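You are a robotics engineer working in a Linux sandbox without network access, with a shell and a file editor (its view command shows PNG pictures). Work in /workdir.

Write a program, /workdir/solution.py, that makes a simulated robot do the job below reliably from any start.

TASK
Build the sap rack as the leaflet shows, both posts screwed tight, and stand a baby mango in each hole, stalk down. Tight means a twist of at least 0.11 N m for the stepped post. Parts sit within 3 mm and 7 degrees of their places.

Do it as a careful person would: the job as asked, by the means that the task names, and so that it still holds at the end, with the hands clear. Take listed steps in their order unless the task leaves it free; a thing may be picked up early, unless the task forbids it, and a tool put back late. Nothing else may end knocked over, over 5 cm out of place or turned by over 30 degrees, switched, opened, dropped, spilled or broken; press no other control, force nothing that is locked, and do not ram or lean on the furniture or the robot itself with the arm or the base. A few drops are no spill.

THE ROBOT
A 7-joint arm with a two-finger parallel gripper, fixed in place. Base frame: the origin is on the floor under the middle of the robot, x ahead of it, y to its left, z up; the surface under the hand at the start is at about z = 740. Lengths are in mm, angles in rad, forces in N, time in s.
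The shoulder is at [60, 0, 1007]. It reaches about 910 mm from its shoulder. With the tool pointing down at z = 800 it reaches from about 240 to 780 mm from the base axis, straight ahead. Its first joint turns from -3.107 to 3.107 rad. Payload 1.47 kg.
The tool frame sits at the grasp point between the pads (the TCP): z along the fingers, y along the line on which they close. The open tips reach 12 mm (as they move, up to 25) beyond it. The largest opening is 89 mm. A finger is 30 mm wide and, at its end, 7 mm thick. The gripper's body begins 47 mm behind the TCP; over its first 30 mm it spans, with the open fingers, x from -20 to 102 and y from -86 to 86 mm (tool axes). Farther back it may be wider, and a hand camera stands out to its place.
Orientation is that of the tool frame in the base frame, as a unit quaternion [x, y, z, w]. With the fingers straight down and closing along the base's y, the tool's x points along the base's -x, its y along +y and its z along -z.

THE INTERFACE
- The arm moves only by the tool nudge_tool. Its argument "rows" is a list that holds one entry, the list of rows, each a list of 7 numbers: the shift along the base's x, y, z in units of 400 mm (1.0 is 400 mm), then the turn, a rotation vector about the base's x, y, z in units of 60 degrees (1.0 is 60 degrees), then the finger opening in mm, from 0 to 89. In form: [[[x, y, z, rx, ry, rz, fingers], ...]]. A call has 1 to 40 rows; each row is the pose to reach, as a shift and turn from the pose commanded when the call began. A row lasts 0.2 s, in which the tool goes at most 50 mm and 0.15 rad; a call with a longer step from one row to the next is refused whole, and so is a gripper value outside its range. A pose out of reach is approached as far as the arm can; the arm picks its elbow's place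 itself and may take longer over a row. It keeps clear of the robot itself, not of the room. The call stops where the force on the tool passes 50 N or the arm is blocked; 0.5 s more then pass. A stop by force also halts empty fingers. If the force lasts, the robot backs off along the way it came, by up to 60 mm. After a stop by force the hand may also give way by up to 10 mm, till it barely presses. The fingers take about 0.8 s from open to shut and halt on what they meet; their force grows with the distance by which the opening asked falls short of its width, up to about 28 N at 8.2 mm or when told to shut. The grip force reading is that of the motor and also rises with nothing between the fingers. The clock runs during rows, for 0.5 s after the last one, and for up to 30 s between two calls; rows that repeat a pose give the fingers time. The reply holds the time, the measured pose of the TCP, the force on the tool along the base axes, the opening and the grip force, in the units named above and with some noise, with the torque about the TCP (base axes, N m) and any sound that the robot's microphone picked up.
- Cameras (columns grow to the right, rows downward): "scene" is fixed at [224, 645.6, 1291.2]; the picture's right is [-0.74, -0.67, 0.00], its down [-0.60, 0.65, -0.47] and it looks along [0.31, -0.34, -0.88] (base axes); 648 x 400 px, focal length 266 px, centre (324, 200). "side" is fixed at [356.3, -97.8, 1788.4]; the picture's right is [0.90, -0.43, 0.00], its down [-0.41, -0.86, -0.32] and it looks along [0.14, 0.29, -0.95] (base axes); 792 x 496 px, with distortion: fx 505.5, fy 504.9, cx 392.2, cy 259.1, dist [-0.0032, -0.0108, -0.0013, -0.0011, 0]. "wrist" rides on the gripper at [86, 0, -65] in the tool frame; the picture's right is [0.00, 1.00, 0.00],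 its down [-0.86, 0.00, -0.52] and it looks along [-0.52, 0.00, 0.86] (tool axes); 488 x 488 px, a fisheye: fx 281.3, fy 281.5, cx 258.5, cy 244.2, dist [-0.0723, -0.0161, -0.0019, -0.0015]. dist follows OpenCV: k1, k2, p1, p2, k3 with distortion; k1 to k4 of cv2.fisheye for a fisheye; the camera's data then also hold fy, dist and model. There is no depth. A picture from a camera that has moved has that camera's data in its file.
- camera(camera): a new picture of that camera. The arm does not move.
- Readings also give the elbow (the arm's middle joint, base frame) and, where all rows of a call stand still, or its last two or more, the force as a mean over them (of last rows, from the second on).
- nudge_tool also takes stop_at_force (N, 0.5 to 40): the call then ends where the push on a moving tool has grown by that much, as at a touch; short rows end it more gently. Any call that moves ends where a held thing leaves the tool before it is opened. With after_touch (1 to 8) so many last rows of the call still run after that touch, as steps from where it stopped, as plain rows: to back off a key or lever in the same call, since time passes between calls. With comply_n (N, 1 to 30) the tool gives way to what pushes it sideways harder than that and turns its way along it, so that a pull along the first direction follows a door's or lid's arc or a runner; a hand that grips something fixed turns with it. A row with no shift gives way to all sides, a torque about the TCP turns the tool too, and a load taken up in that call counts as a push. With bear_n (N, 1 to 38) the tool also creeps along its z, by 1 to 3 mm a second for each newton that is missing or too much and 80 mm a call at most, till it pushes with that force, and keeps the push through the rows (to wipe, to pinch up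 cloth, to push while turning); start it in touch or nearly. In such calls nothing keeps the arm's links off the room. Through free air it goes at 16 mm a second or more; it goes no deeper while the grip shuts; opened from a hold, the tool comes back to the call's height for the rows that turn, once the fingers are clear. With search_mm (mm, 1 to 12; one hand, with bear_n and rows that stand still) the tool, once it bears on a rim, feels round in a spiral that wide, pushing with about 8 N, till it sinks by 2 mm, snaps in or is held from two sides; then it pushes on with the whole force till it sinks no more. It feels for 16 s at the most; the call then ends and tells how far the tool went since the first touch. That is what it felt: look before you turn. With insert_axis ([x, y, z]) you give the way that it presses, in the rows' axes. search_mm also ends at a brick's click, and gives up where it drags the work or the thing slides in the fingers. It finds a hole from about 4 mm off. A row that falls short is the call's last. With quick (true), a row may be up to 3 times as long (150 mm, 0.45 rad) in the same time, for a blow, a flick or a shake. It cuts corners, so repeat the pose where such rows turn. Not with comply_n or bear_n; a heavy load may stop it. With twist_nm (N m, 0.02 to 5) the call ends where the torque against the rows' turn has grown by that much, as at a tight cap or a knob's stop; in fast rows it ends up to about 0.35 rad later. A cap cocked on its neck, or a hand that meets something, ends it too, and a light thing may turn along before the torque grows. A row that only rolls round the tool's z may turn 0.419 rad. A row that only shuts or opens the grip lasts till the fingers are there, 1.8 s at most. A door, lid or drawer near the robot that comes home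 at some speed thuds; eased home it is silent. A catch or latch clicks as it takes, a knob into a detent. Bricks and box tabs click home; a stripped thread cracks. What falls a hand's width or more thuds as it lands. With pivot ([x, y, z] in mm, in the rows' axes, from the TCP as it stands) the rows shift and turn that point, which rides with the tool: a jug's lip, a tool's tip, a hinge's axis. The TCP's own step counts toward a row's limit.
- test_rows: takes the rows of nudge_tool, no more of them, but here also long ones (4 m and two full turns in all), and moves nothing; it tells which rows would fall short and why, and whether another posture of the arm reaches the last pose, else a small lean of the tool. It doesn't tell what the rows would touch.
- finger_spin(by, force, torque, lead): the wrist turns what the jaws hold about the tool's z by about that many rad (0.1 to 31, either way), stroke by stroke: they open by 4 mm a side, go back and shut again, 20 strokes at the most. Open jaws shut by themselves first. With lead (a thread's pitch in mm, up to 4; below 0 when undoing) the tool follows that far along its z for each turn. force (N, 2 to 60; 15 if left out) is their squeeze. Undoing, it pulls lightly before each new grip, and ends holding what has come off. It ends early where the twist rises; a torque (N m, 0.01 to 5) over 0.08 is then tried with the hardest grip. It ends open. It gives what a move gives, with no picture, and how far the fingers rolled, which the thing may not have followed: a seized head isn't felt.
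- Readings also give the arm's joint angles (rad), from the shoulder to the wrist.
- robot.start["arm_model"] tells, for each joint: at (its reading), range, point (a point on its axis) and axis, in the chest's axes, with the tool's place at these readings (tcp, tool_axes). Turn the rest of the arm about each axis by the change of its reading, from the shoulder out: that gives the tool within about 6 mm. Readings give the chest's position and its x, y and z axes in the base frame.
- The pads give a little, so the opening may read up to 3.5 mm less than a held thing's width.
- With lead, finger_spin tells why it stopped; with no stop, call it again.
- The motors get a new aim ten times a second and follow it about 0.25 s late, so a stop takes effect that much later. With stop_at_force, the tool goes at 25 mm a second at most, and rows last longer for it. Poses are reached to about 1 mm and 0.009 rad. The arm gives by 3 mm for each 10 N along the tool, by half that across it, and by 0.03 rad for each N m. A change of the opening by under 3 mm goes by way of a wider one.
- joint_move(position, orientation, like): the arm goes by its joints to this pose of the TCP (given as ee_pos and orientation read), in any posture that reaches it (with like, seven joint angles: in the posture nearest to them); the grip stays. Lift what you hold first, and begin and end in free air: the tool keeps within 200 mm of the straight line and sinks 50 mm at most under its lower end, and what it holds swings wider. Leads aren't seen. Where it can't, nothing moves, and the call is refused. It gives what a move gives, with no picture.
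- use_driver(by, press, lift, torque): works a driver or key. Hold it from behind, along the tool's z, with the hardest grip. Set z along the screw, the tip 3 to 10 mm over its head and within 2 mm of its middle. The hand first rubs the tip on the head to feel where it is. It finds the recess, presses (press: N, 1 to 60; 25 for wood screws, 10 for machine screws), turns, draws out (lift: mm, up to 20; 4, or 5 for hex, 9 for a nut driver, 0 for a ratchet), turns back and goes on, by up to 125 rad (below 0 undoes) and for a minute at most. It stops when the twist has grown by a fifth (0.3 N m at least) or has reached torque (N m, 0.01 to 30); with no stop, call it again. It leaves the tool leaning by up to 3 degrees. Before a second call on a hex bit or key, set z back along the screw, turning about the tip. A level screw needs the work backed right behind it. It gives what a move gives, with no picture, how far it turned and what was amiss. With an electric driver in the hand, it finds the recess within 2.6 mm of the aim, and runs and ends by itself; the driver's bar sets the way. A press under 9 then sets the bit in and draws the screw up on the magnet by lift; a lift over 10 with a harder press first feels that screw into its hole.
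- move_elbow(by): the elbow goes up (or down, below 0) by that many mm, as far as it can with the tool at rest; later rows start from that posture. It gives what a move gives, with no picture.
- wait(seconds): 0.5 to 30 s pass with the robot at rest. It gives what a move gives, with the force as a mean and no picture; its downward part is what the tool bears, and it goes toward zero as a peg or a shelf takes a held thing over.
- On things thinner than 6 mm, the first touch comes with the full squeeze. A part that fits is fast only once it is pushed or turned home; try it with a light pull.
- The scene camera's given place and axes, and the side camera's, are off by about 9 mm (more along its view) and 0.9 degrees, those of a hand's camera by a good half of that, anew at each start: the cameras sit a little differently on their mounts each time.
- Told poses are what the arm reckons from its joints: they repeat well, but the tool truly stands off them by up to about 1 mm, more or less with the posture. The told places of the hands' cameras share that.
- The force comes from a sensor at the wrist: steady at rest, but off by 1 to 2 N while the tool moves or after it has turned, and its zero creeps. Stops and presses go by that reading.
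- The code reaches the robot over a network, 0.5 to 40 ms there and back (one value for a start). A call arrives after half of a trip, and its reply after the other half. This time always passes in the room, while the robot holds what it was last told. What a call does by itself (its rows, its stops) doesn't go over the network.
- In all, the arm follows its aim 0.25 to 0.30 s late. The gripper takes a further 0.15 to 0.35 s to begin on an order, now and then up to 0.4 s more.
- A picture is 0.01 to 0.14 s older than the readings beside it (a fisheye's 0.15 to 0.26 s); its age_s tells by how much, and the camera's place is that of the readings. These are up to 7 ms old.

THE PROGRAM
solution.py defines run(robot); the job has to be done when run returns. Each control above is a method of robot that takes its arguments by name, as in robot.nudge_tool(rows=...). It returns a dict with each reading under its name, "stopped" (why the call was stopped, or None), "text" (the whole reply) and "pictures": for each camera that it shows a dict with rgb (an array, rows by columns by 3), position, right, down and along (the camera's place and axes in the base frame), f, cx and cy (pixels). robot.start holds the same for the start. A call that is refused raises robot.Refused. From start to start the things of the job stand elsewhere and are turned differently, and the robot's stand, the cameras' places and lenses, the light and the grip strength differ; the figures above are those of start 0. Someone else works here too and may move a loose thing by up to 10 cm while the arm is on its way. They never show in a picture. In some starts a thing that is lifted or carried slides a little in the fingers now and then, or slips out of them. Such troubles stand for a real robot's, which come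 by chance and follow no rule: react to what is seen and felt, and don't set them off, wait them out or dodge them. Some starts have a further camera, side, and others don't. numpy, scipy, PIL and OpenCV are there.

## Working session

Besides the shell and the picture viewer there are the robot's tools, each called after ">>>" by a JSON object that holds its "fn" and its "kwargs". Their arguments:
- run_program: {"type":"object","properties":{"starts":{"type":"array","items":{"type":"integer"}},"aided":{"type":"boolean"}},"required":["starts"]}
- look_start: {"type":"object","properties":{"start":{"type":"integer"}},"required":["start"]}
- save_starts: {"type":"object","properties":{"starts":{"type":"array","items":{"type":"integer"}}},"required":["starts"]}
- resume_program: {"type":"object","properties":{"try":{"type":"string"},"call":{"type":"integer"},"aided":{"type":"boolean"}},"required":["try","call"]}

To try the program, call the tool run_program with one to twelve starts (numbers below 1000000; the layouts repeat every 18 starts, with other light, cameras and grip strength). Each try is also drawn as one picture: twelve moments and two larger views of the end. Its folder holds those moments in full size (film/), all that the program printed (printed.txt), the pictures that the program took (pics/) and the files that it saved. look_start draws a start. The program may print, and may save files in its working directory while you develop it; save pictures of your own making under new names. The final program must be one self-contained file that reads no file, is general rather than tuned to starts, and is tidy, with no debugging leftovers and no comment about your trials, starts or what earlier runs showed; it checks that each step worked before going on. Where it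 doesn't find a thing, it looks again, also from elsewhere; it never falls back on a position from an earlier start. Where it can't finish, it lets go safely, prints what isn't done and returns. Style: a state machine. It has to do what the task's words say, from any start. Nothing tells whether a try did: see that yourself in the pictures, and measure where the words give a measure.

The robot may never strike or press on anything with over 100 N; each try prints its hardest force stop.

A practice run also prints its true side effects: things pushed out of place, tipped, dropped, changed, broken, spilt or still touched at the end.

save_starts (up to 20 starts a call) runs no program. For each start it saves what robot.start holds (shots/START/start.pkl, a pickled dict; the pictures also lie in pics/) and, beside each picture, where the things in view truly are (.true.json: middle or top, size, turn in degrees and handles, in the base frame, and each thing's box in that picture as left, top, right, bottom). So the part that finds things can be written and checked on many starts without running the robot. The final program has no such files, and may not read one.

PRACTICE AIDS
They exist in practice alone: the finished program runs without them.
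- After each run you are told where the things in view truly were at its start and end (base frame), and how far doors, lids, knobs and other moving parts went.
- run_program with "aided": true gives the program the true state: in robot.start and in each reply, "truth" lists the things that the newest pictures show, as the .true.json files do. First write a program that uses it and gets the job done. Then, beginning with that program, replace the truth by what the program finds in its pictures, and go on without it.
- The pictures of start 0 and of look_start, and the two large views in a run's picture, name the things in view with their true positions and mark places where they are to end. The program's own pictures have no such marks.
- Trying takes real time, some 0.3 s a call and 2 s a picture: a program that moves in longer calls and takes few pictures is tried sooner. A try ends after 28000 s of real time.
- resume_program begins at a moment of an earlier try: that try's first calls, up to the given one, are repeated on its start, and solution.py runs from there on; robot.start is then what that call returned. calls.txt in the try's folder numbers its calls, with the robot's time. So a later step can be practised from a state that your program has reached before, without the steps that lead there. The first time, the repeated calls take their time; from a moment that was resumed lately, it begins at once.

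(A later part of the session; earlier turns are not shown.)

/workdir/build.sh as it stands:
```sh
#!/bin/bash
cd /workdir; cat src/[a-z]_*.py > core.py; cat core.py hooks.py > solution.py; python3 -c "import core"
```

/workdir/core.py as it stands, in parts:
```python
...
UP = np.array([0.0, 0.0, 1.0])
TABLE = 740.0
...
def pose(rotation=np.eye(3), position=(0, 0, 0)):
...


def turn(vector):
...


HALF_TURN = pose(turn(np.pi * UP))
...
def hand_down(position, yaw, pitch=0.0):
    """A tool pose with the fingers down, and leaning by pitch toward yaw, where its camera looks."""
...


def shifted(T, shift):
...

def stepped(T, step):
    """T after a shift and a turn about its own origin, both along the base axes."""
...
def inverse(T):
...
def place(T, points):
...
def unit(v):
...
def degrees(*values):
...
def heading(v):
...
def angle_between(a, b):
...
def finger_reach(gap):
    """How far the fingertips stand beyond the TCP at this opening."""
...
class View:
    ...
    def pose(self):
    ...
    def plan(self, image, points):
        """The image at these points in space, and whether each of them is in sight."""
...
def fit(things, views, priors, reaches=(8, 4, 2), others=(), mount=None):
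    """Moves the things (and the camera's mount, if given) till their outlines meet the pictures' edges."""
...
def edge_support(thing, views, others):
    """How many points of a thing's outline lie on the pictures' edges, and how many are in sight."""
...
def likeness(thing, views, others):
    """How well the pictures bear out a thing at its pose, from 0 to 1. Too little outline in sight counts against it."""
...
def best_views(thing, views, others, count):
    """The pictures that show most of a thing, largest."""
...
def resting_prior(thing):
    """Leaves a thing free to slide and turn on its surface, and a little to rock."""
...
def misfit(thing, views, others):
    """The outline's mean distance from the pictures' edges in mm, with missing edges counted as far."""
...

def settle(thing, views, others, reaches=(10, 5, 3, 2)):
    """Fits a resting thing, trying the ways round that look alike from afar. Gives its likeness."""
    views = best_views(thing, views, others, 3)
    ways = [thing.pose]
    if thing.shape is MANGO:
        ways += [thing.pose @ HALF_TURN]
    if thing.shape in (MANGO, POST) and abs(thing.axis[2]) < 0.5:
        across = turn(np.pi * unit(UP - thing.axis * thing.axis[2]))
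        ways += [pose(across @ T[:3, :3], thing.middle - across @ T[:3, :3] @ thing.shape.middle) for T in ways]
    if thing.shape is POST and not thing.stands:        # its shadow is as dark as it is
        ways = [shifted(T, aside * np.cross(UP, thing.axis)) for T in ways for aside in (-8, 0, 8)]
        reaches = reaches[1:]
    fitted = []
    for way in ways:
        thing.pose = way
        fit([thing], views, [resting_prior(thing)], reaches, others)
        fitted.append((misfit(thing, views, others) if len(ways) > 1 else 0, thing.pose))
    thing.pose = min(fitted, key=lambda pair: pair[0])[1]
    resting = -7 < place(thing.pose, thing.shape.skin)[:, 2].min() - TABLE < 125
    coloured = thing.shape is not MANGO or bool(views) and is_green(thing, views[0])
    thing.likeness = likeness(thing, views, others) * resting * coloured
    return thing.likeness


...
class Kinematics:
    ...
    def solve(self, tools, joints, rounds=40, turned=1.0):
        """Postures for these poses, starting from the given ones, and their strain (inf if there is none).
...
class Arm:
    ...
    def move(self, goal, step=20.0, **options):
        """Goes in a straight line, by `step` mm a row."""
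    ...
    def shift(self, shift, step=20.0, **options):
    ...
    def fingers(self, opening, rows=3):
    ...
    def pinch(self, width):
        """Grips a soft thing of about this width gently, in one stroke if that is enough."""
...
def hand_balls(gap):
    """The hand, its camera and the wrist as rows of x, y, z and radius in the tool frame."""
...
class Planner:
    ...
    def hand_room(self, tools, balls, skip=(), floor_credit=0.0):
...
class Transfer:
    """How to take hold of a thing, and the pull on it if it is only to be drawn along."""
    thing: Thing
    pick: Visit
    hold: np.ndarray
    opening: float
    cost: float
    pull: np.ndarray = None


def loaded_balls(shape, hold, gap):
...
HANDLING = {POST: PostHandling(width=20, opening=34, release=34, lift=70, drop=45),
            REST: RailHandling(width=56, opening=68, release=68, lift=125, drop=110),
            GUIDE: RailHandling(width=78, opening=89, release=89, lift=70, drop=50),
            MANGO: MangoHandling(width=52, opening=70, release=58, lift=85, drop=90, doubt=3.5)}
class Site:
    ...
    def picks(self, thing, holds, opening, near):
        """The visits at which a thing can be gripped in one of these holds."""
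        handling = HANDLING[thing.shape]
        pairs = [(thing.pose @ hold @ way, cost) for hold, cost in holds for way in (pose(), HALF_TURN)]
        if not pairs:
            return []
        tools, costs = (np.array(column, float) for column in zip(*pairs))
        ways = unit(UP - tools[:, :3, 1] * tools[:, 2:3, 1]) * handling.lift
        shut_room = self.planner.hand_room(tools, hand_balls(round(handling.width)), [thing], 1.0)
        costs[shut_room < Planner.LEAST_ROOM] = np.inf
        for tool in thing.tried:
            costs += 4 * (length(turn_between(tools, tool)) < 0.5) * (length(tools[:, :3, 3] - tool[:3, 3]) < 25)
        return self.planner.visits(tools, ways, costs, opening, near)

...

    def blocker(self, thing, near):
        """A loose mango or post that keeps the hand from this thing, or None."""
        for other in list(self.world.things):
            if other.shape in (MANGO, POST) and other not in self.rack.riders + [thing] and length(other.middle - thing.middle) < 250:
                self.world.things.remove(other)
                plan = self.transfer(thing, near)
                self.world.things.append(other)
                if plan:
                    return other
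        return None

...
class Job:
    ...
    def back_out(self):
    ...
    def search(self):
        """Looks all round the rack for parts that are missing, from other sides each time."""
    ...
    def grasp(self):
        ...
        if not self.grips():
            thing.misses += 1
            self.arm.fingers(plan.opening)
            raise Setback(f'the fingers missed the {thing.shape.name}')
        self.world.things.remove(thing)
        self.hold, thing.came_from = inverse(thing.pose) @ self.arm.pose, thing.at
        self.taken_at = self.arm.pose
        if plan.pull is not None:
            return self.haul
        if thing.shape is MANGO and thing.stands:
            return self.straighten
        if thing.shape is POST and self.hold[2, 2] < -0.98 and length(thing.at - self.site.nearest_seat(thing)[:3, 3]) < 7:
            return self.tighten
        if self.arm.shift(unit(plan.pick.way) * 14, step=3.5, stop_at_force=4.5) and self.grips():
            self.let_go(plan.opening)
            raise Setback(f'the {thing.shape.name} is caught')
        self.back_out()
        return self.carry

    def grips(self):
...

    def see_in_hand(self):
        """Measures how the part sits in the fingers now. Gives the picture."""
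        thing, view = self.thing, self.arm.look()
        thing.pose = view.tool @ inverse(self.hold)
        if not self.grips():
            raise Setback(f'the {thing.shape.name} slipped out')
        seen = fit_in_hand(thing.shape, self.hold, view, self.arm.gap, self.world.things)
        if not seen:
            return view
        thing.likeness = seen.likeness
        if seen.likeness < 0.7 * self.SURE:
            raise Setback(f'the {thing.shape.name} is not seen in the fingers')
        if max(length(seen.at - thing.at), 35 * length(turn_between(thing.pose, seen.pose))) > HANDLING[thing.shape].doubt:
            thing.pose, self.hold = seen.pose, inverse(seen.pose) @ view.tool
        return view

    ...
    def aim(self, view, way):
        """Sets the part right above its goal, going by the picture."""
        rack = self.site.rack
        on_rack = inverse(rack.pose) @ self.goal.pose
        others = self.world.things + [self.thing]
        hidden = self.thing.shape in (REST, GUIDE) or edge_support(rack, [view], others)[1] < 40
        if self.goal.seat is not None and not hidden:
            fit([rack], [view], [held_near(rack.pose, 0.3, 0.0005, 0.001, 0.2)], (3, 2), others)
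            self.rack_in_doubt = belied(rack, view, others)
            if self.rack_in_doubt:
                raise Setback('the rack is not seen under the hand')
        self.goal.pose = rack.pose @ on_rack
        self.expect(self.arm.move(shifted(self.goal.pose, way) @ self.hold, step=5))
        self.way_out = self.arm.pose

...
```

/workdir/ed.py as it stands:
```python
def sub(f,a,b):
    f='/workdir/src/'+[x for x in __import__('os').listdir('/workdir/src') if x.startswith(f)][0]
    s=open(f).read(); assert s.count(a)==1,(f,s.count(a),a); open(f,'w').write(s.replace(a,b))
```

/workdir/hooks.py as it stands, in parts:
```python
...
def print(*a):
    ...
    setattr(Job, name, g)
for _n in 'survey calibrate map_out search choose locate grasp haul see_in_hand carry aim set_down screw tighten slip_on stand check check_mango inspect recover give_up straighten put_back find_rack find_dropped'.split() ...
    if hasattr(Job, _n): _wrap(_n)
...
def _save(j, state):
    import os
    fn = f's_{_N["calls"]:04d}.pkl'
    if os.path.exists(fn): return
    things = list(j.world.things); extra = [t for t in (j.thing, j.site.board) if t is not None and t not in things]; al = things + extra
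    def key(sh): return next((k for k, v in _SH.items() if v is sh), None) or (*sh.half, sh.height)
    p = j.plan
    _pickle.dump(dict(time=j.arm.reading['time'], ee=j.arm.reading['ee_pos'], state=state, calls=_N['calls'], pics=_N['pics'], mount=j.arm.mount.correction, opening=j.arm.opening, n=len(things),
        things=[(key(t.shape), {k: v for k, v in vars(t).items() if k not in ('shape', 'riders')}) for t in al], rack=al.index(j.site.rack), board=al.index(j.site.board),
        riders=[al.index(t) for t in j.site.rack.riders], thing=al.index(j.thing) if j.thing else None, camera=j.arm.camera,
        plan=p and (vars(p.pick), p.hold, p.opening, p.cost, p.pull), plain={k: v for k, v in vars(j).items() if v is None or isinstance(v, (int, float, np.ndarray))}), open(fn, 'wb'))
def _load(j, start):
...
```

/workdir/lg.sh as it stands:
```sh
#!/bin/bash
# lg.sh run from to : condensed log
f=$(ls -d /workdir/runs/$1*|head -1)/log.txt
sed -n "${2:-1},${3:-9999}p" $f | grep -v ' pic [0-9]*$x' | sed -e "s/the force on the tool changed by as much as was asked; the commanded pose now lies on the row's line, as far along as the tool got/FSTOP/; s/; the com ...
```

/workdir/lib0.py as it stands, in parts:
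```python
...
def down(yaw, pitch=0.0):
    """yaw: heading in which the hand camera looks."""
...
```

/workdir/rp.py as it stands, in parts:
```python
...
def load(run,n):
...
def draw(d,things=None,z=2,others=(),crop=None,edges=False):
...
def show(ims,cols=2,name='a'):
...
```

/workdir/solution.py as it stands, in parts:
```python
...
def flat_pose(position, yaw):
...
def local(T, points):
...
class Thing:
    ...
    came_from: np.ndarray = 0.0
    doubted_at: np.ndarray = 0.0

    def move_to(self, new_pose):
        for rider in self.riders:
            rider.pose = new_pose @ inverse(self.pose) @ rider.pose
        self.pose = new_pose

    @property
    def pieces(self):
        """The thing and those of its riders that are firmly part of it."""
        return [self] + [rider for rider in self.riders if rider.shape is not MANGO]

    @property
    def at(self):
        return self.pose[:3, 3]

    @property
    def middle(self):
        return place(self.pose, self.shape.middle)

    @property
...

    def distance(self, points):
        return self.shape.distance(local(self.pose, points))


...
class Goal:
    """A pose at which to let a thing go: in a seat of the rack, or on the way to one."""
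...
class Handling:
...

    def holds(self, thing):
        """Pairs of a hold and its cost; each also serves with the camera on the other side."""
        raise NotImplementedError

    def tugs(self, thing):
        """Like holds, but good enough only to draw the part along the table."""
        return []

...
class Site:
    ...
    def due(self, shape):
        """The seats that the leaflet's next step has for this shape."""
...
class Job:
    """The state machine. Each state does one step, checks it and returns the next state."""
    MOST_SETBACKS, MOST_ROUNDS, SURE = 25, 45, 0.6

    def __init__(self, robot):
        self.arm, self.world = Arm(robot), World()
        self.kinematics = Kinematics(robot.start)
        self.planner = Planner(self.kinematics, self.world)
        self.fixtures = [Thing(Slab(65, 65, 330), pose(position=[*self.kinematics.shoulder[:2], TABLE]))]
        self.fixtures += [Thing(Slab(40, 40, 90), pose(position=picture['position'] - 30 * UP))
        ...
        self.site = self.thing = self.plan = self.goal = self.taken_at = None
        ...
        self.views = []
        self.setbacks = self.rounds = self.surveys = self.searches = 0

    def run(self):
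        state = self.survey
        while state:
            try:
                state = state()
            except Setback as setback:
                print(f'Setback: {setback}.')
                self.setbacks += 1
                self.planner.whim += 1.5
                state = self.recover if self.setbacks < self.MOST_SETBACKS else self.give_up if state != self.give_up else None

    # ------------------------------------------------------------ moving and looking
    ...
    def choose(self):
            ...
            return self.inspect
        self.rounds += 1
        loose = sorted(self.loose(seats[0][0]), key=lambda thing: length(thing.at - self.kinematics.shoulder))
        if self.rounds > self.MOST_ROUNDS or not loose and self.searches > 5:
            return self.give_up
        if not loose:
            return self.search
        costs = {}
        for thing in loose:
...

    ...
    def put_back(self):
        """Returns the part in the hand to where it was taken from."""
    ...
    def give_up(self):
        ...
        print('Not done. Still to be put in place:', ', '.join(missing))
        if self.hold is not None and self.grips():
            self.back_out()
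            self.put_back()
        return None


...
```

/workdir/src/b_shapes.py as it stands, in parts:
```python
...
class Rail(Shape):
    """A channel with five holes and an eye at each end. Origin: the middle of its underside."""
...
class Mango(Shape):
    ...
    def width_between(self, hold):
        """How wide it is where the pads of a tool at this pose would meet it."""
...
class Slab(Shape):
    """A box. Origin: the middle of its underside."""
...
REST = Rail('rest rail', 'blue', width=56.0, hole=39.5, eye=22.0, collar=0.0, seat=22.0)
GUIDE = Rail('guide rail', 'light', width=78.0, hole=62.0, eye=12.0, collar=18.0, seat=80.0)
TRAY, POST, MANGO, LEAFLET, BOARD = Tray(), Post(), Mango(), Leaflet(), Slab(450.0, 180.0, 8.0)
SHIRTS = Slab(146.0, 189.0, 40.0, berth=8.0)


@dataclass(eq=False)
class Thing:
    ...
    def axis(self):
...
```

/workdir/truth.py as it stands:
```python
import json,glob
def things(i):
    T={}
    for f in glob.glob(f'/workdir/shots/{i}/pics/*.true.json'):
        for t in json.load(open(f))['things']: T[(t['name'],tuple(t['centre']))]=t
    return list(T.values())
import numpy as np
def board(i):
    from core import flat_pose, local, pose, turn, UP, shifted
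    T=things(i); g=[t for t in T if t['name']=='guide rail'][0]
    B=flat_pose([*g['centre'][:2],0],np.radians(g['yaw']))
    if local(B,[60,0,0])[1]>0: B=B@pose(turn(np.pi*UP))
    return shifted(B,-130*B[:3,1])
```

```bash
cd /workdir; cat > e7.py <<'E'
from ed import sub
# ---- finding: ways
sub('d', '''def settle(thing, views, others, reaches=(10, 5, 3, 2)):
    """Fits a resting thing, trying the ways round that look alike from afar. Gives its likeness."""
    views = best_views(thing, views, others, 3)
    ways = [thing.pose]
    if thing.shape is MANGO:
        ways += [thing.pose @ HALF_TURN]
    if thing.shape in (MANGO, POST) and abs(thing.axis[2]) < 0.5:
        across = turn(np.pi * unit(UP - thing.axis * thing.axis[2]))
        ways += [pose(across @ T[:3, :3], thing.middle - across @ T[:3, :3] @ thing.shape.middle) for T in ways]
    if thing.shape is POST and not thing.stands:        # its shadow is as dark as it is
        ways = [shifted(T, aside * np.cross(UP, thing.axis)) for T in ways for aside in (-8, 0, 8)]
        reaches = reaches[1:]
    fitted = []
    for way in ways:
        thing.pose = way
        fit([thing], views, [resting_prior(thing)], reaches, others)
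        fitted.append((misfit(thing, views, others) if len(ways) > 1 else 0, thing.pose))
    thing.pose = min(fitted, key=lambda pair: pair[0])[1]
''', '''def lookalikes(thing):
    """A thing's pose, and the others in which it looks much the same from afar."""
    ways = [thing.pose]
    if thing.shape in RAILS:
        sides = (pose(), pose(turn([np.pi, 0, 0]), Rail.PLATE * UP))
        ways = [thing.pose @ shifted(side, (holes * Rail.PITCH, 0, 0)) for holes in (0, -1, 1) for side in sides]
    if thing.shape is MANGO:
        ways += [thing.pose @ HALF_TURN]
    if thing.shape in (MANGO, POST) and abs(thing.axis[2]) < 0.5:
        across = turn(np.pi * unit(UP - thing.axis * thing.axis[2]))
        ways += [pose(across @ T[:3, :3], thing.middle - across @ T[:3, :3] @ thing.shape.middle) for T in ways]
    if thing.shape is POST and not thing.stands:        # its shadow is as dark as it is
        ways = [shifted(T, aside * np.cross(UP, thing.axis)) for T in ways for aside in (-8, 0, 8)]
    return ways


def settle(thing, views, others, reaches=(10, 5, 3, 2)):
    """Fits a resting thing, trying each of its lookalike poses. Gives its likeness."""
    views, fitted = best_views(thing, views, others, 3), []
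    reaches = reaches[1:] if thing.shape is POST and not thing.stands else reaches
    for way in lookalikes(thing):
        thing.pose = way
        fit([thing], views, [resting_prior(thing)], reaches, others)
        fitted.append((misfit(thing, views, others), thing.pose))
    thing.pose = min(fitted, key=lambda pair: pair[0])[1]
''')
sub('b', '''SHIRTS = Slab(146.0, 189.0, 40.0, berth=8.0)
''', '''SHIRTS = Slab(146.0, 189.0, 40.0, berth=8.0)
RAILS = (REST, GUIDE)
''')
sub('h', "hidden = self.thing.shape in (REST, GUIDE) or", "hidden = self.thing.shape in RAILS or")
E
python3 e7.py; ./build.sh; cat > t49.py <<'E'
# rails at 'locate' in normal runs: misfit of each lookalike
from rp import *
import glob,re,time
for run in sorted(glob.glob('runs/02[5678]_*'))[::2]:
    L=open(run+'/log.txt').read().split('\n'); run=run[5:]
    for i,l in enumerate(L):
        if '>locate' in l and 'rail' in l:
            ns=[int(m.group(1)) for x in L[i-8:i] for m in [re.search(r'pic (\d+)',x)] if m][-2:]
            if len(ns)<2: continue
            D=[load(run,n) for n in ns]; V=[d['view'] for d in D]; t=D[-1]['cur']
            W=[w for w in D[-1]['world'] if w.shape is not t.shape]
            out=[]; t0=time.time()
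            for way in lookalikes(t):
                t.pose=way; fit([t],V,[resting_prior(t)],(10,5,3,2),W); out.append('%.2f/%.2f'%(misfit(t,V,W),likeness(t,V,W)))
            print(run[4:],t.shape.name[:4],*out,'%.1fs'%(time.time()-t0))
E
python3 t49.py
```

```text
start1001 rest 0.53/0.94 0.75/0.79 0.89/0.69 1.05/0.57 0.86/0.69 1.04/0.57 1.2s
start1001 guid 0.18/1.00 0.68/0.78 0.70/0.71 1.01/0.57 0.59/0.75 0.88/0.62 0.6s
start1128 rest 0.44/0.93 0.63/0.86 0.89/0.67 1.00/0.66 0.84/0.69 0.96/0.65 1.2s
start1128 guid 0.20/0.99 1.00/0.58 0.74/0.70 1.17/0.47 0.62/0.75 1.07/0.51 0.8s
start1383 rest 0.36/0.98 0.84/0.72 0.75/0.74 1.22/0.46 0.87/0.67 1.25/0.46 1.3s
start1383 guid 0.14/0.99 0.71/0.78 0.64/0.72 0.89/0.63 0.74/0.67 0.97/0.59 0.8s
start235 rest 0.44/0.92 0.81/0.75 0.82/0.70 1.12/0.53 0.82/0.70 1.14/0.53 1.1s
start235 guid 0.15/1.00 0.74/0.76 0.67/0.73 0.98/0.58 0.77/0.67 1.08/0.55 0.7s
start489 rest 0.36/0.99 0.96/0.66 0.80/0.70 1.14/0.51 0.86/0.67 1.22/0.48 0.8s
start489 guid 0.17/1.00 0.67/0.79 0.62/0.75 0.91/0.62 0.71/0.72 1.28/0.44 0.5s
start746 rest 0.41/0.95 0.86/0.71 0.69/0.75 1.02/0.57 0.93/0.64 1.22/0.48 1.1s
start746 guid 0.19/1.00 0.71/0.77 0.62/0.75 0.91/0.62 0.74/0.69 1.43/0.35 0.7s
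start140898 rest 0.43/0.96 0.45/0.95 0.86/0.69 0.81/0.72 0.80/0.73 0.80/0.73 1.2s
start140898 guid 0.21/0.99 0.99/0.59 0.84/0.64 1.13/0.50 0.73/0.72 1.13/0.47 0.7s
start302698 rest 0.34/0.98 0.52/0.87 0.69/0.76 0.83/0.67 0.89/0.65 1.00/0.58 1.3s
start302698 guid 0.17/1.00 0.74/0.79 0.71/0.71 0.98/0.60 0.62/0.76 0.90/0.63 0.7s
start558884 rest 0.34/0.97 1.18/0.52 0.78/0.70 1.30/0.42 0.83/0.67 1.34/0.43 1.2s
start558884 guid 0.15/1.00 0.83/0.66 0.83/0.65 1.09/0.51 0.64/0.72 1.00/0.55 0.7s
start673258 rest 0.51/0.90 0.87/0.73 0.78/0.73 1.01/0.59 1.01/0.60 1.44/0.35 1.1s
start673258 guid 0.27/1.00 1.07/0.54 0.72/0.74 1.32/0.38 0.73/0.74 1.34/0.43 0.8s
start770436 rest 0.34/0.99 1.06/0.63 0.78/0.72 1.08/0.56 0.79/0.71 1.16/0.53 1.2s
start770436 guid 0.13/1.00 0.70/0.79 0.68/0.70 0.96/0.60 0.65/0.73 0.93/0.61 0.6s
start902778 rest 0.31/0.98 1.19/0.51 0.82/0.67 1.35/0.41 0.72/0.73 1.29/0.45 1.0s
start902778 guid 0.22/1.00 0.66/0.81 0.81/0.70 1.13/0.51 0.79/0.69 1.15/0.49 0.6s
start185615 rest 0.34/0.98 0.76/0.76 0.88/0.67 1.13/0.55 0.71/0.76 1.01/0.63 1.1s
start185615 guid 0.24/1.00 1.04/0.59 0.73/0.73 1.12/0.51 0.74/0.72 1.08/0.54 0.7s
start320757 rest 0.31/0.99 1.08/0.56 0.90/0.65 1.29/0.45 0.68/0.76 1.17/0.50 1.1s
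start320757 guid 0.16/1.00 0.72/0.76 0.58/0.76 0.88/0.63 0.77/0.68 1.31/0.41 0.7s
start548178 rest 0.45/0.95 0.73/0.78 0.70/0.78 0.95/0.62 0.93/0.66 1.09/0.55 1.1s
start548178 guid 0.27/1.00 0.77/0.76 0.72/0.71 0.98/0.62 0.83/0.64 1.03/0.58 0.6s
start653131 rest 0.41/0.94 0.79/0.75 0.82/0.69 1.15/0.50 0.82/0.68 1.25/0.48 1.1s
start653131 guid 0.14/1.00 0.75/0.75 0.69/0.70 1.03/0.55 0.78/0.66 1.02/0.59 0.7s
start785713 rest 0.44/0.93 0.76/0.77 0.70/0.75 0.94/0.63 0.97/0.61 1.14/0.52 1.1s
start785713 guid 0.13/1.00 0.74/0.76 0.65/0.72 0.97/0.58 0.79/0.65 1.07/0.57 0.7s
start941533 rest 0.43/0.95 0.80/0.75 0.78/0.71 1.08/0.55 0.86/0.67 1.13/0.53 1.1s
start941533 guid 0.50/0.93 0.75/0.75 0.92/0.65 1.11/0.50 0.83/0.73 1.05/0.54 0.7s
start110365 rest 0.33/0.97 0.78/0.71 0.72/0.73 1.11/0.54 0.74/0.74 1.26/0.48 1.1s
start110365 guid 0.16/1.00 0.77/0.79 0.64/0.74 0.96/0.61 0.76/0.67 1.21/0.44 0.6s
start110365 guid 0.18/1.00 0.80/0.72 0.65/0.75 0.97/0.60 0.77/0.68 1.09/0.56 0.5s
start296545 rest 0.35/0.98 0.70/0.80 0.73/0.74 0.99/0.60 0.87/0.67 1.07/0.56 1.1s
start398163 rest 0.33/0.99 1.04/0.62 0.75/0.73 1.18/0.50 0.86/0.67 1.27/0.47 1.1s
start398163 guid 0.25/1.00 0.79/0.70 0.74/0.70 1.04/0.57 0.80/0.67 1.12/0.51 0.6s
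start584343 rest 0.57/0.87 1.42/0.38 0.93/0.65 1.49/0.29 1.06/0.56 1.54/0.29 1.0s
start584343 guid 0.18/0.99 0.73/0.73 0.63/0.75 1.20/0.48 0.76/0.68 1.30/0.42 0.7s
start852078 rest 0.33/0.99 1.14/0.56 0.79/0.71 1.32/0.44 0.82/0.68 1.32/0.43 1.0s
start852078 guid 0.17/1.00 0.98/0.61 0.74/0.70 1.18/0.46 0.57/0.76 1.07/0.52 0.7s
```

```bash
cd /workdir; cat > t50.py <<'E'
from rp import *
import glob,re,time
ims=[]
for run in ('026_start140898','026_start302698'):
    L=open('runs/'+run+'/log.txt').read().split('\n')
    for i,l in enumerate(L):
        if '>locate' in l and 't rail' in l:
            ns=[int(m.group(1)) for x in L[i-8:i] for m in [re.search(r'pic (\d+)',x)] if m][-2:]
            D=[load(run,n) for n in ns]; V=[d['view'] for d in D]; t=D[-1]['cur']
            W=[w for w in D[-1]['world'] if w.shape is not t.shape]
            for way in lookalikes(t)[:2]:
                t.pose=way; fit([t],V,[resting_prior(t)],(10,5,3,2),W); print(run,t.at,np.degrees(angle_between(t.axis,UP)),place(t.pose,t.shape.skin)[:,2].min(),'%.2f/%.2f'%(misfit(t,V,W),likeness(t,V,W)),edge_support(t,V,W))
                if run[-1]=='8' and '140' in run: ims+=[draw(d,[t],z=1,others=W) for d in D]
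show(ims,2)
E
python3 t50.py
```

```text
026_start140898 [392.9 308.4 755.1] 1.0094120933566104 753.9093267018078 0.43/0.96 (np.float32(516.9031), 538)
026_start140898 [392.7 308.2 759.3] 177.34274567681786 739.4980746085699 0.45/0.95 (np.float32(526.0112), 552)
026_start302698 [271.4 243.6 755.7] 1.4698087227733803 754.9509208775813 0.34/0.98 (np.float32(475.93185), 486)
026_start302698 [271.5 243.7 759.8] 178.49838244982337 740.9456775624112 0.52/0.87 (np.float32(433.90396), 500)
```

View /workdir/v/a.png

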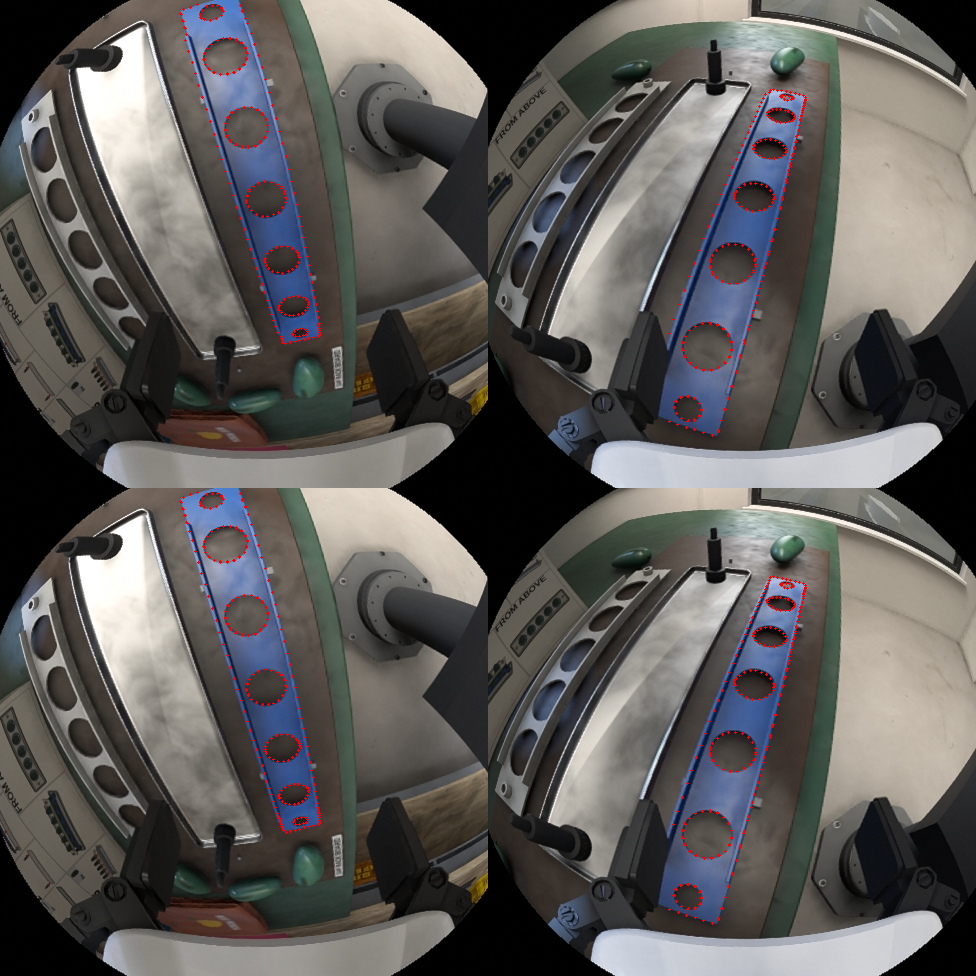

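```bash
cd /workdir; cat > e7.py <<'E'
from ed import sub
sub('d', '''    views, fitted = best_views(thing, views, others, 3), []
''', '''    views, stood, fitted = best_views(thing, views, others, 3), thing.stands, []
''')
sub('d', '''        fitted.append((misfit(thing, views, others), thing.pose))
    thing.pose = min(fitted, key=lambda pair: pair[0])[1]
    resting''', '''        doubt = 0.2 * (thing.shape in RAILS and thing.stands != stood)      # from some sides a rail looks alike either way up
        fitted.append((misfit(thing, views, others) + doubt, thing.pose))
    thing.pose = min(fitted, key=lambda pair: pair[0])[1]
    resting''')
sub('g', '''    """How to take hold of a thing, and the pull on it if it is only to be drawn along."""
''', '''    """How to take hold of a thing, with the pull if it is only to be drawn along, or the path that turns it over."""
''')
sub('g', '''    pull: np.ndarray = None
''', '''    pull: np.ndarray = None
    path: np.ndarray = None
''')
sub('g', '''        handling = HANDLING[thing.shape]
        picks, best = self.picks''', '''        if thing.shape in RAILS and thing.axis[2] < 0:
            return self.end_over_end(thing, near)
        handling = HANDLING[thing.shape]
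        picks, best = self.picks''')
sub('g', '''    def blocker(self, thing, near):''', '''    def end_over_end(self, rail, near):
        """A way to let an upturned rail hang from one end, and to lay it down on its other face."""
        handling, end = HANDLING[rail.shape], Rail.WALL_HALF + 2
        holds = [(pose(position=(side * end, 0, Rail.HEIGHT - rise - finger_reach(handling.width))), rise / 3) for side in (-1, 1) for rise in (1, 4.5)]
        for pick in self.picks(rail, holds, handling.opening, near):
            along, radius = unit((pick.tool[:3, 3] - rail.at) * [1, 1, 0]), Rail.HALF + end
            start = hand_down([*pick.tool[:2, 3], TABLE + BOARD.height + 9 + finger_reach(handling.width)], heading(-pick.tool[:3, 0]))
            stages = [(radius * (np.cos(a) - 1), radius * np.sin(a) + 25 * a / 1.57, 0) for a in degrees(18, 36, 54, 72, 90)]
            stages += [(Rail.HALF - end - radius * np.sin(a) - 15 * a, radius * np.cos(a) + 25 * (a < 0.2), 0.38 * (np.pi / 2 - a))
                       for a in degrees(10, 25, 40, 55, 72, 90)]
            path = np.array([stepped(start, np.r_[x * along + z * UP, lean * np.cross(along, UP)]) for x, z, lean in stages])
            strain = self.planner.kinematics.solve(path, np.tile(pick.joints, (len(path), 1)))[1]
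            if np.isfinite(strain).all() and self.planner.hand_room(path, hand_balls(handling.opening), [rail]).min() > Planner.LEAST_ROOM:
                return Transfer(rail, pick, inverse(rail.pose) @ pick.tool, handling.opening, pick.cost, path=path)
        return None

    def blocker(self, thing, near):''')
sub('h', '''        if thing.shape is MANGO:
            self.arm.pinch(MANGO.width_between(inverse(thing.pose) @ self.arm.pose))
''', '''        if thing.shape is MANGO:
            self.arm.pinch(MANGO.width_between(inverse(thing.pose) @ self.arm.pose))
        elif plan.path is not None:
            self.arm.pinch(thing.shape.width + 2)
''')
sub('h', '''            return self.haul
''', '''            return self.haul
        if plan.path is not None:
            return self.turn_over
''')
sub('h', '''    def see_in_hand(self):''', '''    def turn_over(self):
        """Lets a rail swing in a light grip till it hangs, leans it the other way in a firm one, and lays it down."""
        rail, path = self.thing, self.plan.path
        for tool in path:
            if self.arm.move(tool, step=10, stop_at_force=8) or not self.grips():
                break
            if tool[2, 3] == path[:, 2, 3].max():
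                self.arm.fingers(0, rows=4)
        self.arm.shift(-15 * UP, step=2, stop_at_force=2.5)
        self.way_out, self.hold = shifted(self.arm.pose, 80 * UP), None
        self.arm.fingers(self.plan.opening, rows=4)
        self.back_out()
        return self.find_dropped

    def see_in_hand(self):''')
E
python3 e7.py; sed -i 's/put_back find_rack find_dropped/put_back find_rack find_dropped turn_over/; s/plan=p and (vars(p.pick), p.hold, p.opening, p.cost, p.pull)/plan=p and (vars(p.pick), p.hold, p.opening, p.cost, p.pull, p.path)/' hooks.py; ./build.sh; ls runs/028_start551823/s_* | tr '\n' ' '; sed -n 318,335p runs/028_start551823/log.txt | cut -c1-150
```

```text
runs/028_start551823/s_0034.pkl runs/028_start551823/s_0052.pkl runs/028_start551823/s_0057.pkl runs/028_start551823/s_0068.pkl runs/028_start551823/s_0087.pkl runs/028_start551823/s_0113.pkl runs/028_start551823/s_0139.pkl runs/028_start551823/s_0157.pkl runs/028_start551823/s_0198.pkl runs/028_start551823/s_0199.pkl runs/028_start551823/s_0228.pkl runs/028_start551823/s_0246.pkl runs/028_start551823/s_0251.pkl runs/028_start551823/s_0262.pkl runs/028_start551823/s_0279.pkl runs/028_start551823/s_0280.pkl runs/028_start551823/s_0297.pkl runs/028_start551823/s_0298.pkl runs/028_start551823/s_0305.pkl runs/028_start551823/s_0323.pkl runs/028_start551823/s_0341.pkl runs/028_start551823/s_0359.pkl runs/028_start551823/s_0378.pkl runs/028_start551823/s_0397.pkl runs/028_start551823/s_0414.pkl runs/028_start551823/s_0438.pkl runs/028_start551823/s_0464.pkl runs/028_start551823/s_0471.pkl runs/028_start551823/s_0490.pkl runs/028_start551823/s_0500.pkl runs/028_start551823/s_0530.pkl runs/028_start551823/s_0553.pkl runs/028_start551823/s_0560.pkl runs/028_start551823/s_0579.pkl runs/028_start551823/s_0591.pkl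 runs/028_start551823/s_0598.pkl runs/028_start551823/s_0617.pkl runs/028_start551823/s_0632.pkl runs/028_start551823/s_0655.pkl runs/028_start551823/s_0662.pkl runs/028_start551823/s_0681.pkl runs/028_start551823/s_0686.pkl runs/028_start551823/s_0697.pkl runs/028_start551823/s_0716.pkl runs/028_start551823/s_0728.pkl runs/028_start551823/s_0735.pkl runs/028_start551823/s_0742.pkl runs/028_start551823/s_0749.pkl runs/028_start551823/s_0756.pkl runs/028_start551823/s_0763.pkl    >see_in_hand t rail [347.3 -59.4 888. ] y90.1 e-0.4 lk0.98 | err [ 0.3 -0.4 -2. ] true y-90 t0
   inhand [ 0.3  0.7 21.4] [-1.4 -0.2 -0. ]
  #249 joint_ t544 [427.8 -62.9 907.7] F[-0.3 -0.1 -1. ] g56.0/27.5 dq0.02 J[-0.1 -0.2 -0.   2.5 -0.   0.9 -1.7]   
PRINT INJECT rest rail transit [428. -63. 886.]
  #250 nudge_ t546 [427.7 -62.9 907.7] F[-0.1 -0.1 -0.4] g77.6/0.0   
  #251 nudge_ t548 [427.8 -62.9 907.7] F[-0.1 -0.1 -0.2] g0.0/22.5   
PRINT Setback: dropped.
== recover after #251
  #252 nudge_ t549 [427.8 -62.9 907.7] F[-0.2 -0.1 -0.2] g0.0/22.5   
== find_dropped after #252
  #253 nudge_ t551 [427.8 -62.9 907.7] F[-0.1 -0.2 -0.2] g88.8/0.0   
  #254 joint_ t552 [427.8 -41.1 987.4] F[ 0.3 -0.1  0.2] g88.8/0.0 dq0.01 J[-0.1 -0.4 -0.   2.3 -0.   1.2 -1.7]   
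  #256 pic 52
  #257 joint_ t557 [ 470.5 -136.2  970.9] F[ 0.7  0.3 -0.3] g88.8/0.0 dq0.03 J[-0.4  0.1 -0.1  1.9  0.2  1.4  0.6]   
  #259 pic 53
  #260 joint_ t560 [ 385.1 -135.5  971.1] F[-0.1 -0.5 -0.3] g88.8/0.0 dq0.01 J[-0.6 -0.4 -0.   2.4  0.3  1.1  1.4]   
  #262 pic 54
   mount [-2.5  7.  -1.5] [-0.8 -0.6 -0.2]
```

```bash
cd /workdir; cat > hooks_stop.py <<'E'

_ch = Job.choose
def _ch2(j):
    if j.site.due(STOP_AT) and not j.rack_in_doubt: return None
    return _ch(j)
Job.choose = _ch2
E
./build.sh; (cat hooks_stop.py; echo "STOP_AT = GUIDE") >> solution.py; head -3 runs/028_start551823/calls.txt; sed -n 250,253p runs/028_start551823/calls.txt | cut -c1-100
```

```text
1 1.0 s nudge_tool
2 4.1 s joint_move
3 5.1 s wait
250 546.0 s nudge_tool
251 548.1 s nudge_tool
252 549.2 s nudge_tool
253 551.0 s nudge_tool
```

>>> {"fn": "resume_program", "kwargs": {"try": "028_start551823", "call": 251, "aided": true}}

```text
start 551823: the program ran to its end; ended at 655 s after 67 calls; force stops 0; side effects: none; picture: runs/029_start551823/film.png
truly, at the start (base frame, mm): rest rail middle [345.0, -60.0, 765.0], turned -90.0 degrees; guide rail middle [590.0, -60.0, 765.0], turned -90.0 degrees; baby mango middle [577.0, 278.0, 771.0], turned -82.0 degrees; baby mango middle [457.0, 327.0, 771.0], turned 5.0 degrees; baby mango middle [347.0, 263.0, 771.0], turned 82.0 degrees; baby mango middle [568.0, -398.0, 771.0], turned 95.0 degrees; baby mango middle [368.0, -403.0, 771.0], turned -102.0 degrees; stepped post middle [286.0, 151.0, 799.0], turned 5.0 degrees; stepped post middle [482.0, -479.0, 799.0], turned -50.0 degrees
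truly, at the end (base frame, mm): rest rail middle [381.0, -62.0, 769.0], turned -91.0 degrees; guide rail middle [590.0, -60.0, 765.0], turned -90.0 degrees; baby mango middle [577.0, 278.0, 771.0], turned -82.0 degrees; baby mango middle [457.0, 327.0, 771.0], turned 5.0 degrees; baby mango middle [347.0, 263.0, 771.0], turned 82.0 degrees; baby mango middle [568.0, -398.0, 771.0], turned 95.0 degrees; baby mango middle [368.0, -403.0, 771.0], turned -102.0 degrees; stepped post middle [461.0, 146.0, 803.0], turned 7.0 degrees; stepped post middle [460.0, -270.0, 803.0], turned 42.0 degrees; drip tray middle [461.0, -62.0, 756.0], turned -90.0 degrees; sap rack board middle [460.0, -60.0, 749.0], turned -90.0 degrees
Setback: the rest rail cannot be reached.
Setback: the rest rail cannot be reached.
Setback: the rest rail cannot be reached.
Setback: the rest rail cannot be reached.
Setback: the rest rail cannot be reached.
Setback: the rest rail cannot be reached.
Not done. Still to be put in place: rest rail, guide rail, baby mango, baby mango, baby mango, baby mango, baby mango
```

```bash
cd /workdir; ./lg.sh 029 1 45; cat t13.py | head -40
```

```text
RESUMED /workdir/runs/028_start551823/s_0251.pkl
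== recover after #251
 #252 nudge_ t549 [427.8 -63. 907.7] F[-0.2 -0.1 -0.2] g0.0/22.9 
== find_dropped after #252
 #253 nudge_ t551 [427.8 -63. 907.7] F[-0.1 -0.1 -0.2] g88.8/0.0 
 #254 joint_ t552 [428.1 -41.9 987.7] F[-0.2 -0.4 0.2] g88.8/0.1 dq0.01 J[-0.1 -0.4 -0. 2.3 -0. 1.2 -1.7] 
 #256 pic 52
 #257 joint_ t556 [513.2 -62.9 971. ] F[ 0.1 0.5 -0.7] g88.8/0.0 dq0.06 J[-0.2 0.2 0. 1.7 -0. 1.5 -0.1] 
 #259 pic 53
 #260 joint_ t559 [ 470. -135.8 971.1] F[ 0.5 0.6 -0.5] g88.8/0.1 dq0.10 J[-0.3 0.1 -0.1 1.9 0.2 1.4 0.6] 
 #262 pic 54
 mount [-2.5 7. -1.5] [-0.8 -0.6 -0.2]
 p tray [460.4 -62.2 754.1] y-90.3 e-0.0 lk0.77 | err [-0.6 -0.2 -1.9] true y-90 t0
 e rail [590.1 -60.4 763.1] y90.0 e-0.1 lk0.00 | err [ 0.1 -0.4 -1.9] true y-90 t0
 eaflet [783.2 18.4 873.3] y-95.5 e0.0 lk0.94 | err [ 1.2 -0.6 0.3] true y-96 t0
 slab [655.9 616.9 740. ] y-2.3 e-0.0 lk0.59
 mango [577.5 277.8 768.3] y-82.9 e7.7 lk0.98 | err [ 0.5 -0.2 -2.7] true y-82 t6
 mango [ 367.9 -403.5 771.6] y-102.6 e0.4 lk0.98 | err [-0.1 -0.5 0.6] true y-102 t6
 mango [457.4 327.9 767.5] y3.7 e7.6 lk0.99 | err [ 0.4 0.9 -3.5] true y5 t6
 mango [347.2 263.5 769.1] y82.4 e3.5 lk0.95 | err [ 0.2 0.5 -1.9] true y82 t6
 mango [ 567.9 -399.7 771.5] y97.2 e11.6 lk0.89 | err [-0.1 -1.7 0.5] true y95 t6
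 d post [ 459.4 -270.3 801. ] y-112.4 e90.0 lk0.96 | err [-0.6 -0.3 -2. ] true y42 t0
 d post [461.4 145.7 801.1] y-112.4 e90.0 lk0.61 | err [ 0.4 -0.3 -1.9] true y7 t0
 t rail [381. -62.2 767.5] y89.0 e0.0 lk0.98 | err [-0. -0.2 -1.5] true y-91 t171
 cpu 43s
== choose after #262
== locate after #262
 #263 nudge_ t590 [ 470.3 -135.5 971.2] F[ 0.3 0.4 -0.4] g88.8/0.1 
 #264 joint_ t592 [ 416.1 -125.8 962.9] F[ 0.1 0.4 -0.1] g88.8/0.0 dq0.12 J[-0.3 -0.1 -0.1 2.1 0.2 1.3 0.6] 
 #266 pic 55
 #267 joint_ t595 [442.9 -25.3 962.7] F[-0.2 1.2 -0.6] g88.8/0.2 dq0.05 J[-0. -0.1 0.1 2.1 -0.1 1.4 -0.5] 
 #269 pic 56
 >locate t rail [381.6 -62.4 767.7] y89.1 e-0.1 lk0.97 | err [ 0.6 -0.4 -1.3] true y-91 t171
PRINT Setback: the rest rail cannot be reached.
== recover after #269
== choose after #269
== locate after #269
 #270 nudge_ t598 [442.8 -25.9 962.8] F[-0.1 0.8 -0.4] g88.8/0.1 
 #271 joint_ t599 [442.8 -25.9 962.8] F[-0.2 0.6 -0.6] g88.8/0.0 dq0.04 J[-0. -0.1 0.1 2.1 -0.1 1.4 -0.5] 
 #273 pic 57
 #274 joint_ t602 [380.2 10.8 963. ] F[-0.1 0.2 -0.2] g88.8/0.1 dq0.00 J[ 0.2 -0.5 0. 2.5 -0.3 1.2 -1.2] 
 #276 pic 58
 >locate t rail [381.5 -62.3 768. ] y89.1 e-0.1 lk0.95 | err [ 0.5 -0.3 -1. ] true y-91 t171
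PRINT Setback: the rest rail cannot be reached.
== recover after #276
from dev import *
from truth import things, board
import sys
LEAF={3:(-41,319,4),5:(50,311,5)}
for s in (22,24,28,30,32,35):
    t=[t for t in load(f'runs/010_start{s}')['truth'] if 'leaf' in t['name']][0]; B=board(s-18); l=local(B,t['centre'])
    LEAF[s-18]=(l[0],l[1],t['yaw']-np.degrees(heading(B[:3,0])))
def setup(i):
    st=pickle.load(open(f'shots/{i}/start.pkl','rb')); W=World(); P=Planner(Kinematics(st),W); B=board(i)
    T=[true_thing(t) for t in things(i) if t['name'] in('baby mango','stepped post','rest rail','guide rail')]
    for t in T:
        if t.shape is POST and t.axis[2]<.5:
            d=turn(UP*LY)@t.axis*[1,1,0]; t.pose=flat_pose([*(t.at+51*t.axis)[:2],740],heading(d))@STANCES[POST][1].rest
    rack=Thing(TRAY,shifted(B,748*UP)); S=Site(P,rack)
    u,v,y=LEAF.get(i,(0,315,0) if i!=13 else (50,320,0))
    W.things=T+[rack,S.board,Thing(LEAFLET,B@flat_pose([u,v,740],np.radians(y))@pose(position=(0,-96.5,0))),Thing(SHIRTS,B@pose(position=(-620,230,740))),
        Thing(Slab(65,65,330),pose(position=(60,0,740))),Thing(Slab(900,150,400),B@pose(position=(0,590,740)))]
    return S,B
if __name__=='__main__':
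  LY=float(sys.argv[2]) if len(sys.argv)>2 else 0
  for i in eval(sys.argv[1]):
    S,B=setup(i); q=np.array([0.3,0,0,1.9,0,1.1,0]); out=f'{i}:'; n=0
    while S.open_seats() and n<16:
        n+=1; shape=S.open_seats()[0][0]; t0=time.time()
        loose=sorted([t for t in S.world.of(shape) if t not in S.rack.riders],key=lambda t:length(t.at-S.shoulder))
        for t in loose:
            t.came_from=t.at; X=S.transfer(t,q)
            if X: break
        if not X: print('  FAIL',shape.name,[local(B,t.at).round() for t in loose]); break
        pick,hold=X.pick,X.hold
        if X.pull is not None: t.pose=shifted(t.pose,X.pull*[1,1,0]+[0,0,771-t.at[2]]); out+=f' | HAUL {pick.cost:.0f} w{MANGO.width_between(hold):.0f}'; continue
        opts=[o for o in (S.placing(t,hold,pick.joints,s) for s in (True,False)) if o]; v,g=min(opts,key=lambda o:o[0].cost)
        S.world.things.remove(t); balls=np.vstack([hand_balls(round(HANDLING[shape].width)),np.c_[local(hold,shape.skin),np.zeros(len(shape.skin))]])
        try: r=S.planner.route(pick.joints,v.joints,balls); top=S.planner.kinematics.forward(np.array(r))[0][:,2,3].max()
        except Setback: r=[]; top=0
        S.world.things.append(t)
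        out+=f" | {shape.name.split()[-1][0]}{np.degrees(np.arccos(-hold[2,2])):.0f} {pick.cost+v.cost:.0f}{'' if g.seat is not None else 'S'} L{len(r)} {top:.0f}"
        t.pose=g.pose; q=v.joints
        if g.seat is not None: t.pose=pose(g.pose[:3,:3],g.seat[:3,3]); S.rack.riders.append(t)
    print(out)
```

```bash
cd /workdir; cat > e7.py <<'E'
from ed import sub
sub('g', '''    def holds(self, thing):
        return [(hand_down((x, 0, finger_reach(self.width) + rise), 0), abs(x) / 15 + rise / 3)
                for x in (0, -38, 38, -90, 90) for rise in (1, 4.5, 8)]

    def seatings(self, hold, seat):
        return [Goal(way, 0, seat) for way in (seat, seat @ HALF_TURN)]
''', '''    UPTURNED = pose(turn([np.pi, 0, 0]), Rail.HEIGHT * UP)

    def holds(self, thing, spots=(0, -38, 38, -90, 90)):
        side = self.UPTURNED if thing.upturned else pose()
        return [(side @ hand_down((x, 0, finger_reach(self.width) + rise), 0), abs(x) / 15 + rise / 3) for x in spots for rise in (1, 4.5, 8)]

    def seatings(self, hold, seat):
        return [Goal(way, 0, seat) for way in (seat, seat @ HALF_TURN) if hold[2, 2] < 0]

    def resting_places(self, hold, thing, site):
        return [Goal(site.board.pose @ flat_pose((0, y, BOARD.height), yaw) @ self.UPTURNED, self.DETOUR + (y > 0))
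                for y in (-125, 125) for yaw in (0, np.pi) if thing.upturned]
''')
sub('b', '''    def distance(self, points):
        return self.shape.distance(local(self.pose, points))''', '''    @property
    def upturned(self):
        return self.shape in RAILS and self.axis[2] < 0

    def distance(self, points):
        return self.shape.distance(local(self.pose, points))''')
sub('d', '''    views, stood, fitted = best_views(thing, views, others, 3), thing.stands, []
''', '''    views, was_upturned, fitted = best_views(thing, views, others, 3), thing.upturned, []
''')
sub('d', '''0.2 * (thing.shape in RAILS and thing.stands != stood)      #''', '''0.2 * (thing.upturned != was_upturned)      #''')
sub('g', '''        if thing.shape in RAILS and thing.axis[2] < 0:
            return self.end_over_end(thing, near)
        handling = HANDLING[thing.shape]
        picks, best = self.picks(thing, handling.holds(thing), handling.opening, near), None
''', '''        handling = HANDLING[thing.shape]
        best = self.end_over_end(thing, near) if thing.upturned else None
        picks = [] if best else self.picks(thing, handling.holds(thing), handling.opening, near)
''')
sub('g', '''        holds = [(pose(position=(side * end, 0, Rail.HEIGHT - rise - finger_reach(handling.width))), rise / 3) for side in (-1, 1) for rise in (1, 4.5)]
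        for pick in self.picks(rail, holds, handling.opening, near):
''', '''        for pick in self.picks(rail, handling.holds(rail, (-end, end)), handling.opening, near):
''')
sub('h', '''    MOST_SETBACKS, MOST_ROUNDS, SURE = 25, 45, 0.6
''', '''    MOST_SETBACKS, MOST_STEPS, SURE = 25, 450, 0.6
''')
sub('h', '''self.setbacks = self.rounds = self.surveys''', '''self.setbacks = self.surveys''')
sub('h', '''        state = self.survey
        while state:
            try:
                state = state()
            except Setback as setback:
                print(f'Setback: {setback}.')
                self.setbacks += 1
                self.planner.whim += 1.5
                state = self.recover if self.setbacks < self.MOST_SETBACKS else self.give_up if state != self.give_up else None
''', '''        state, steps = self.survey, 0
        while state:
            steps += 1
            if steps > self.MOST_STEPS or self.setbacks > self.MOST_SETBACKS:
                state = self.give_up
            try:
                state = state()
            except Setback as setback:
                print(f'Setback: {setback}.')
                self.setbacks += 1
                self.planner.whim += 1.5
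                state = self.recover
''')
sub('h', '''        self.rounds += 1
''', '')
sub('h', '''        if self.rounds > self.MOST_ROUNDS or not loose and self.searches > 5:
            return self.give_up
        if not loose:
            return self.search
''', '''        if not loose:
            return self.search if self.searches < 6 else self.give_up
''')
sub('h', '''        if self.hold is not None and self.grips():
            self.back_out()
            self.put_back()
        return None
''', '''        try:
            self.back_out()
            if self.hold is not None and self.grips():
                self.put_back()
        except Setback as setback:
            print(f'The hand could not get clear: {setback}.')
        return None
''')
E
python3 e7.py; ./build.sh; (cat hooks_stop.py; echo "STOP_AT = GUIDE") >> solution.py; ls runs/029*/s_*
```

```text
runs/029_start551823/s_0251.pkl
runs/029_start551823/s_0262.pkl
runs/029_start551823/s_0269.pkl
runs/029_start551823/s_0276.pkl
runs/029_start551823/s_0283.pkl
runs/029_start551823/s_0290.pkl
runs/029_start551823/s_0297.pkl
runs/029_start551823/s_0304.pkl
runs/029_start551823/s_0311.pkl
```

>>> {"fn": "resume_program", "kwargs": {"try": "029_start551823", "call": 262, "aided": true}}

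```text
start 551823: the program ran to its end; ended at 791 s after 108 calls; force stops 0; side effects: none; picture: runs/030_start551823/film.png
truly, at the start (base frame, mm): rest rail middle [345.0, -60.0, 765.0], turned -90.0 degrees; guide rail middle [590.0, -60.0, 765.0], turned -90.0 degrees; baby mango middle [577.0, 278.0, 771.0], turned -82.0 degrees; baby mango middle [457.0, 327.0, 771.0], turned 5.0 degrees; baby mango middle [347.0, 263.0, 771.0], turned 82.0 degrees; baby mango middle [568.0, -398.0, 771.0], turned 95.0 degrees; baby mango middle [368.0, -403.0, 771.0], turned -102.0 degrees; stepped post middle [286.0, 151.0, 799.0], turned 5.0 degrees; stepped post middle [482.0, -479.0, 799.0], turned -50.0 degrees
truly, at the end (base frame, mm): rest rail middle [460.0, -63.0, 783.0], turned 90.0 degrees; guide rail middle [590.0, -60.0, 765.0], turned -90.0 degrees; baby mango middle [577.0, 278.0, 771.0], turned -82.0 degrees; baby mango middle [457.0, 327.0, 771.0], turned 5.0 degrees; baby mango middle [347.0, 263.0, 771.0], turned 81.0 degrees; baby mango middle [568.0, -398.0, 771.0], turned 95.0 degrees; baby mango middle [368.0, -403.0, 771.0], turned -102.0 degrees; stepped post middle [461.0, 146.0, 803.0], turned 7.0 degrees; stepped post middle [460.0, -270.0, 803.0], turned 42.0 degrees; drip tray middle [461.0, -62.0, 756.0], turned -90.0 degrees; sap rack board middle [460.0, -60.0, 749.0], turned -90.0 degrees; sap rack leaflet middle [782.0, 19.0, 873.0], turned -96.0 degrees
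```

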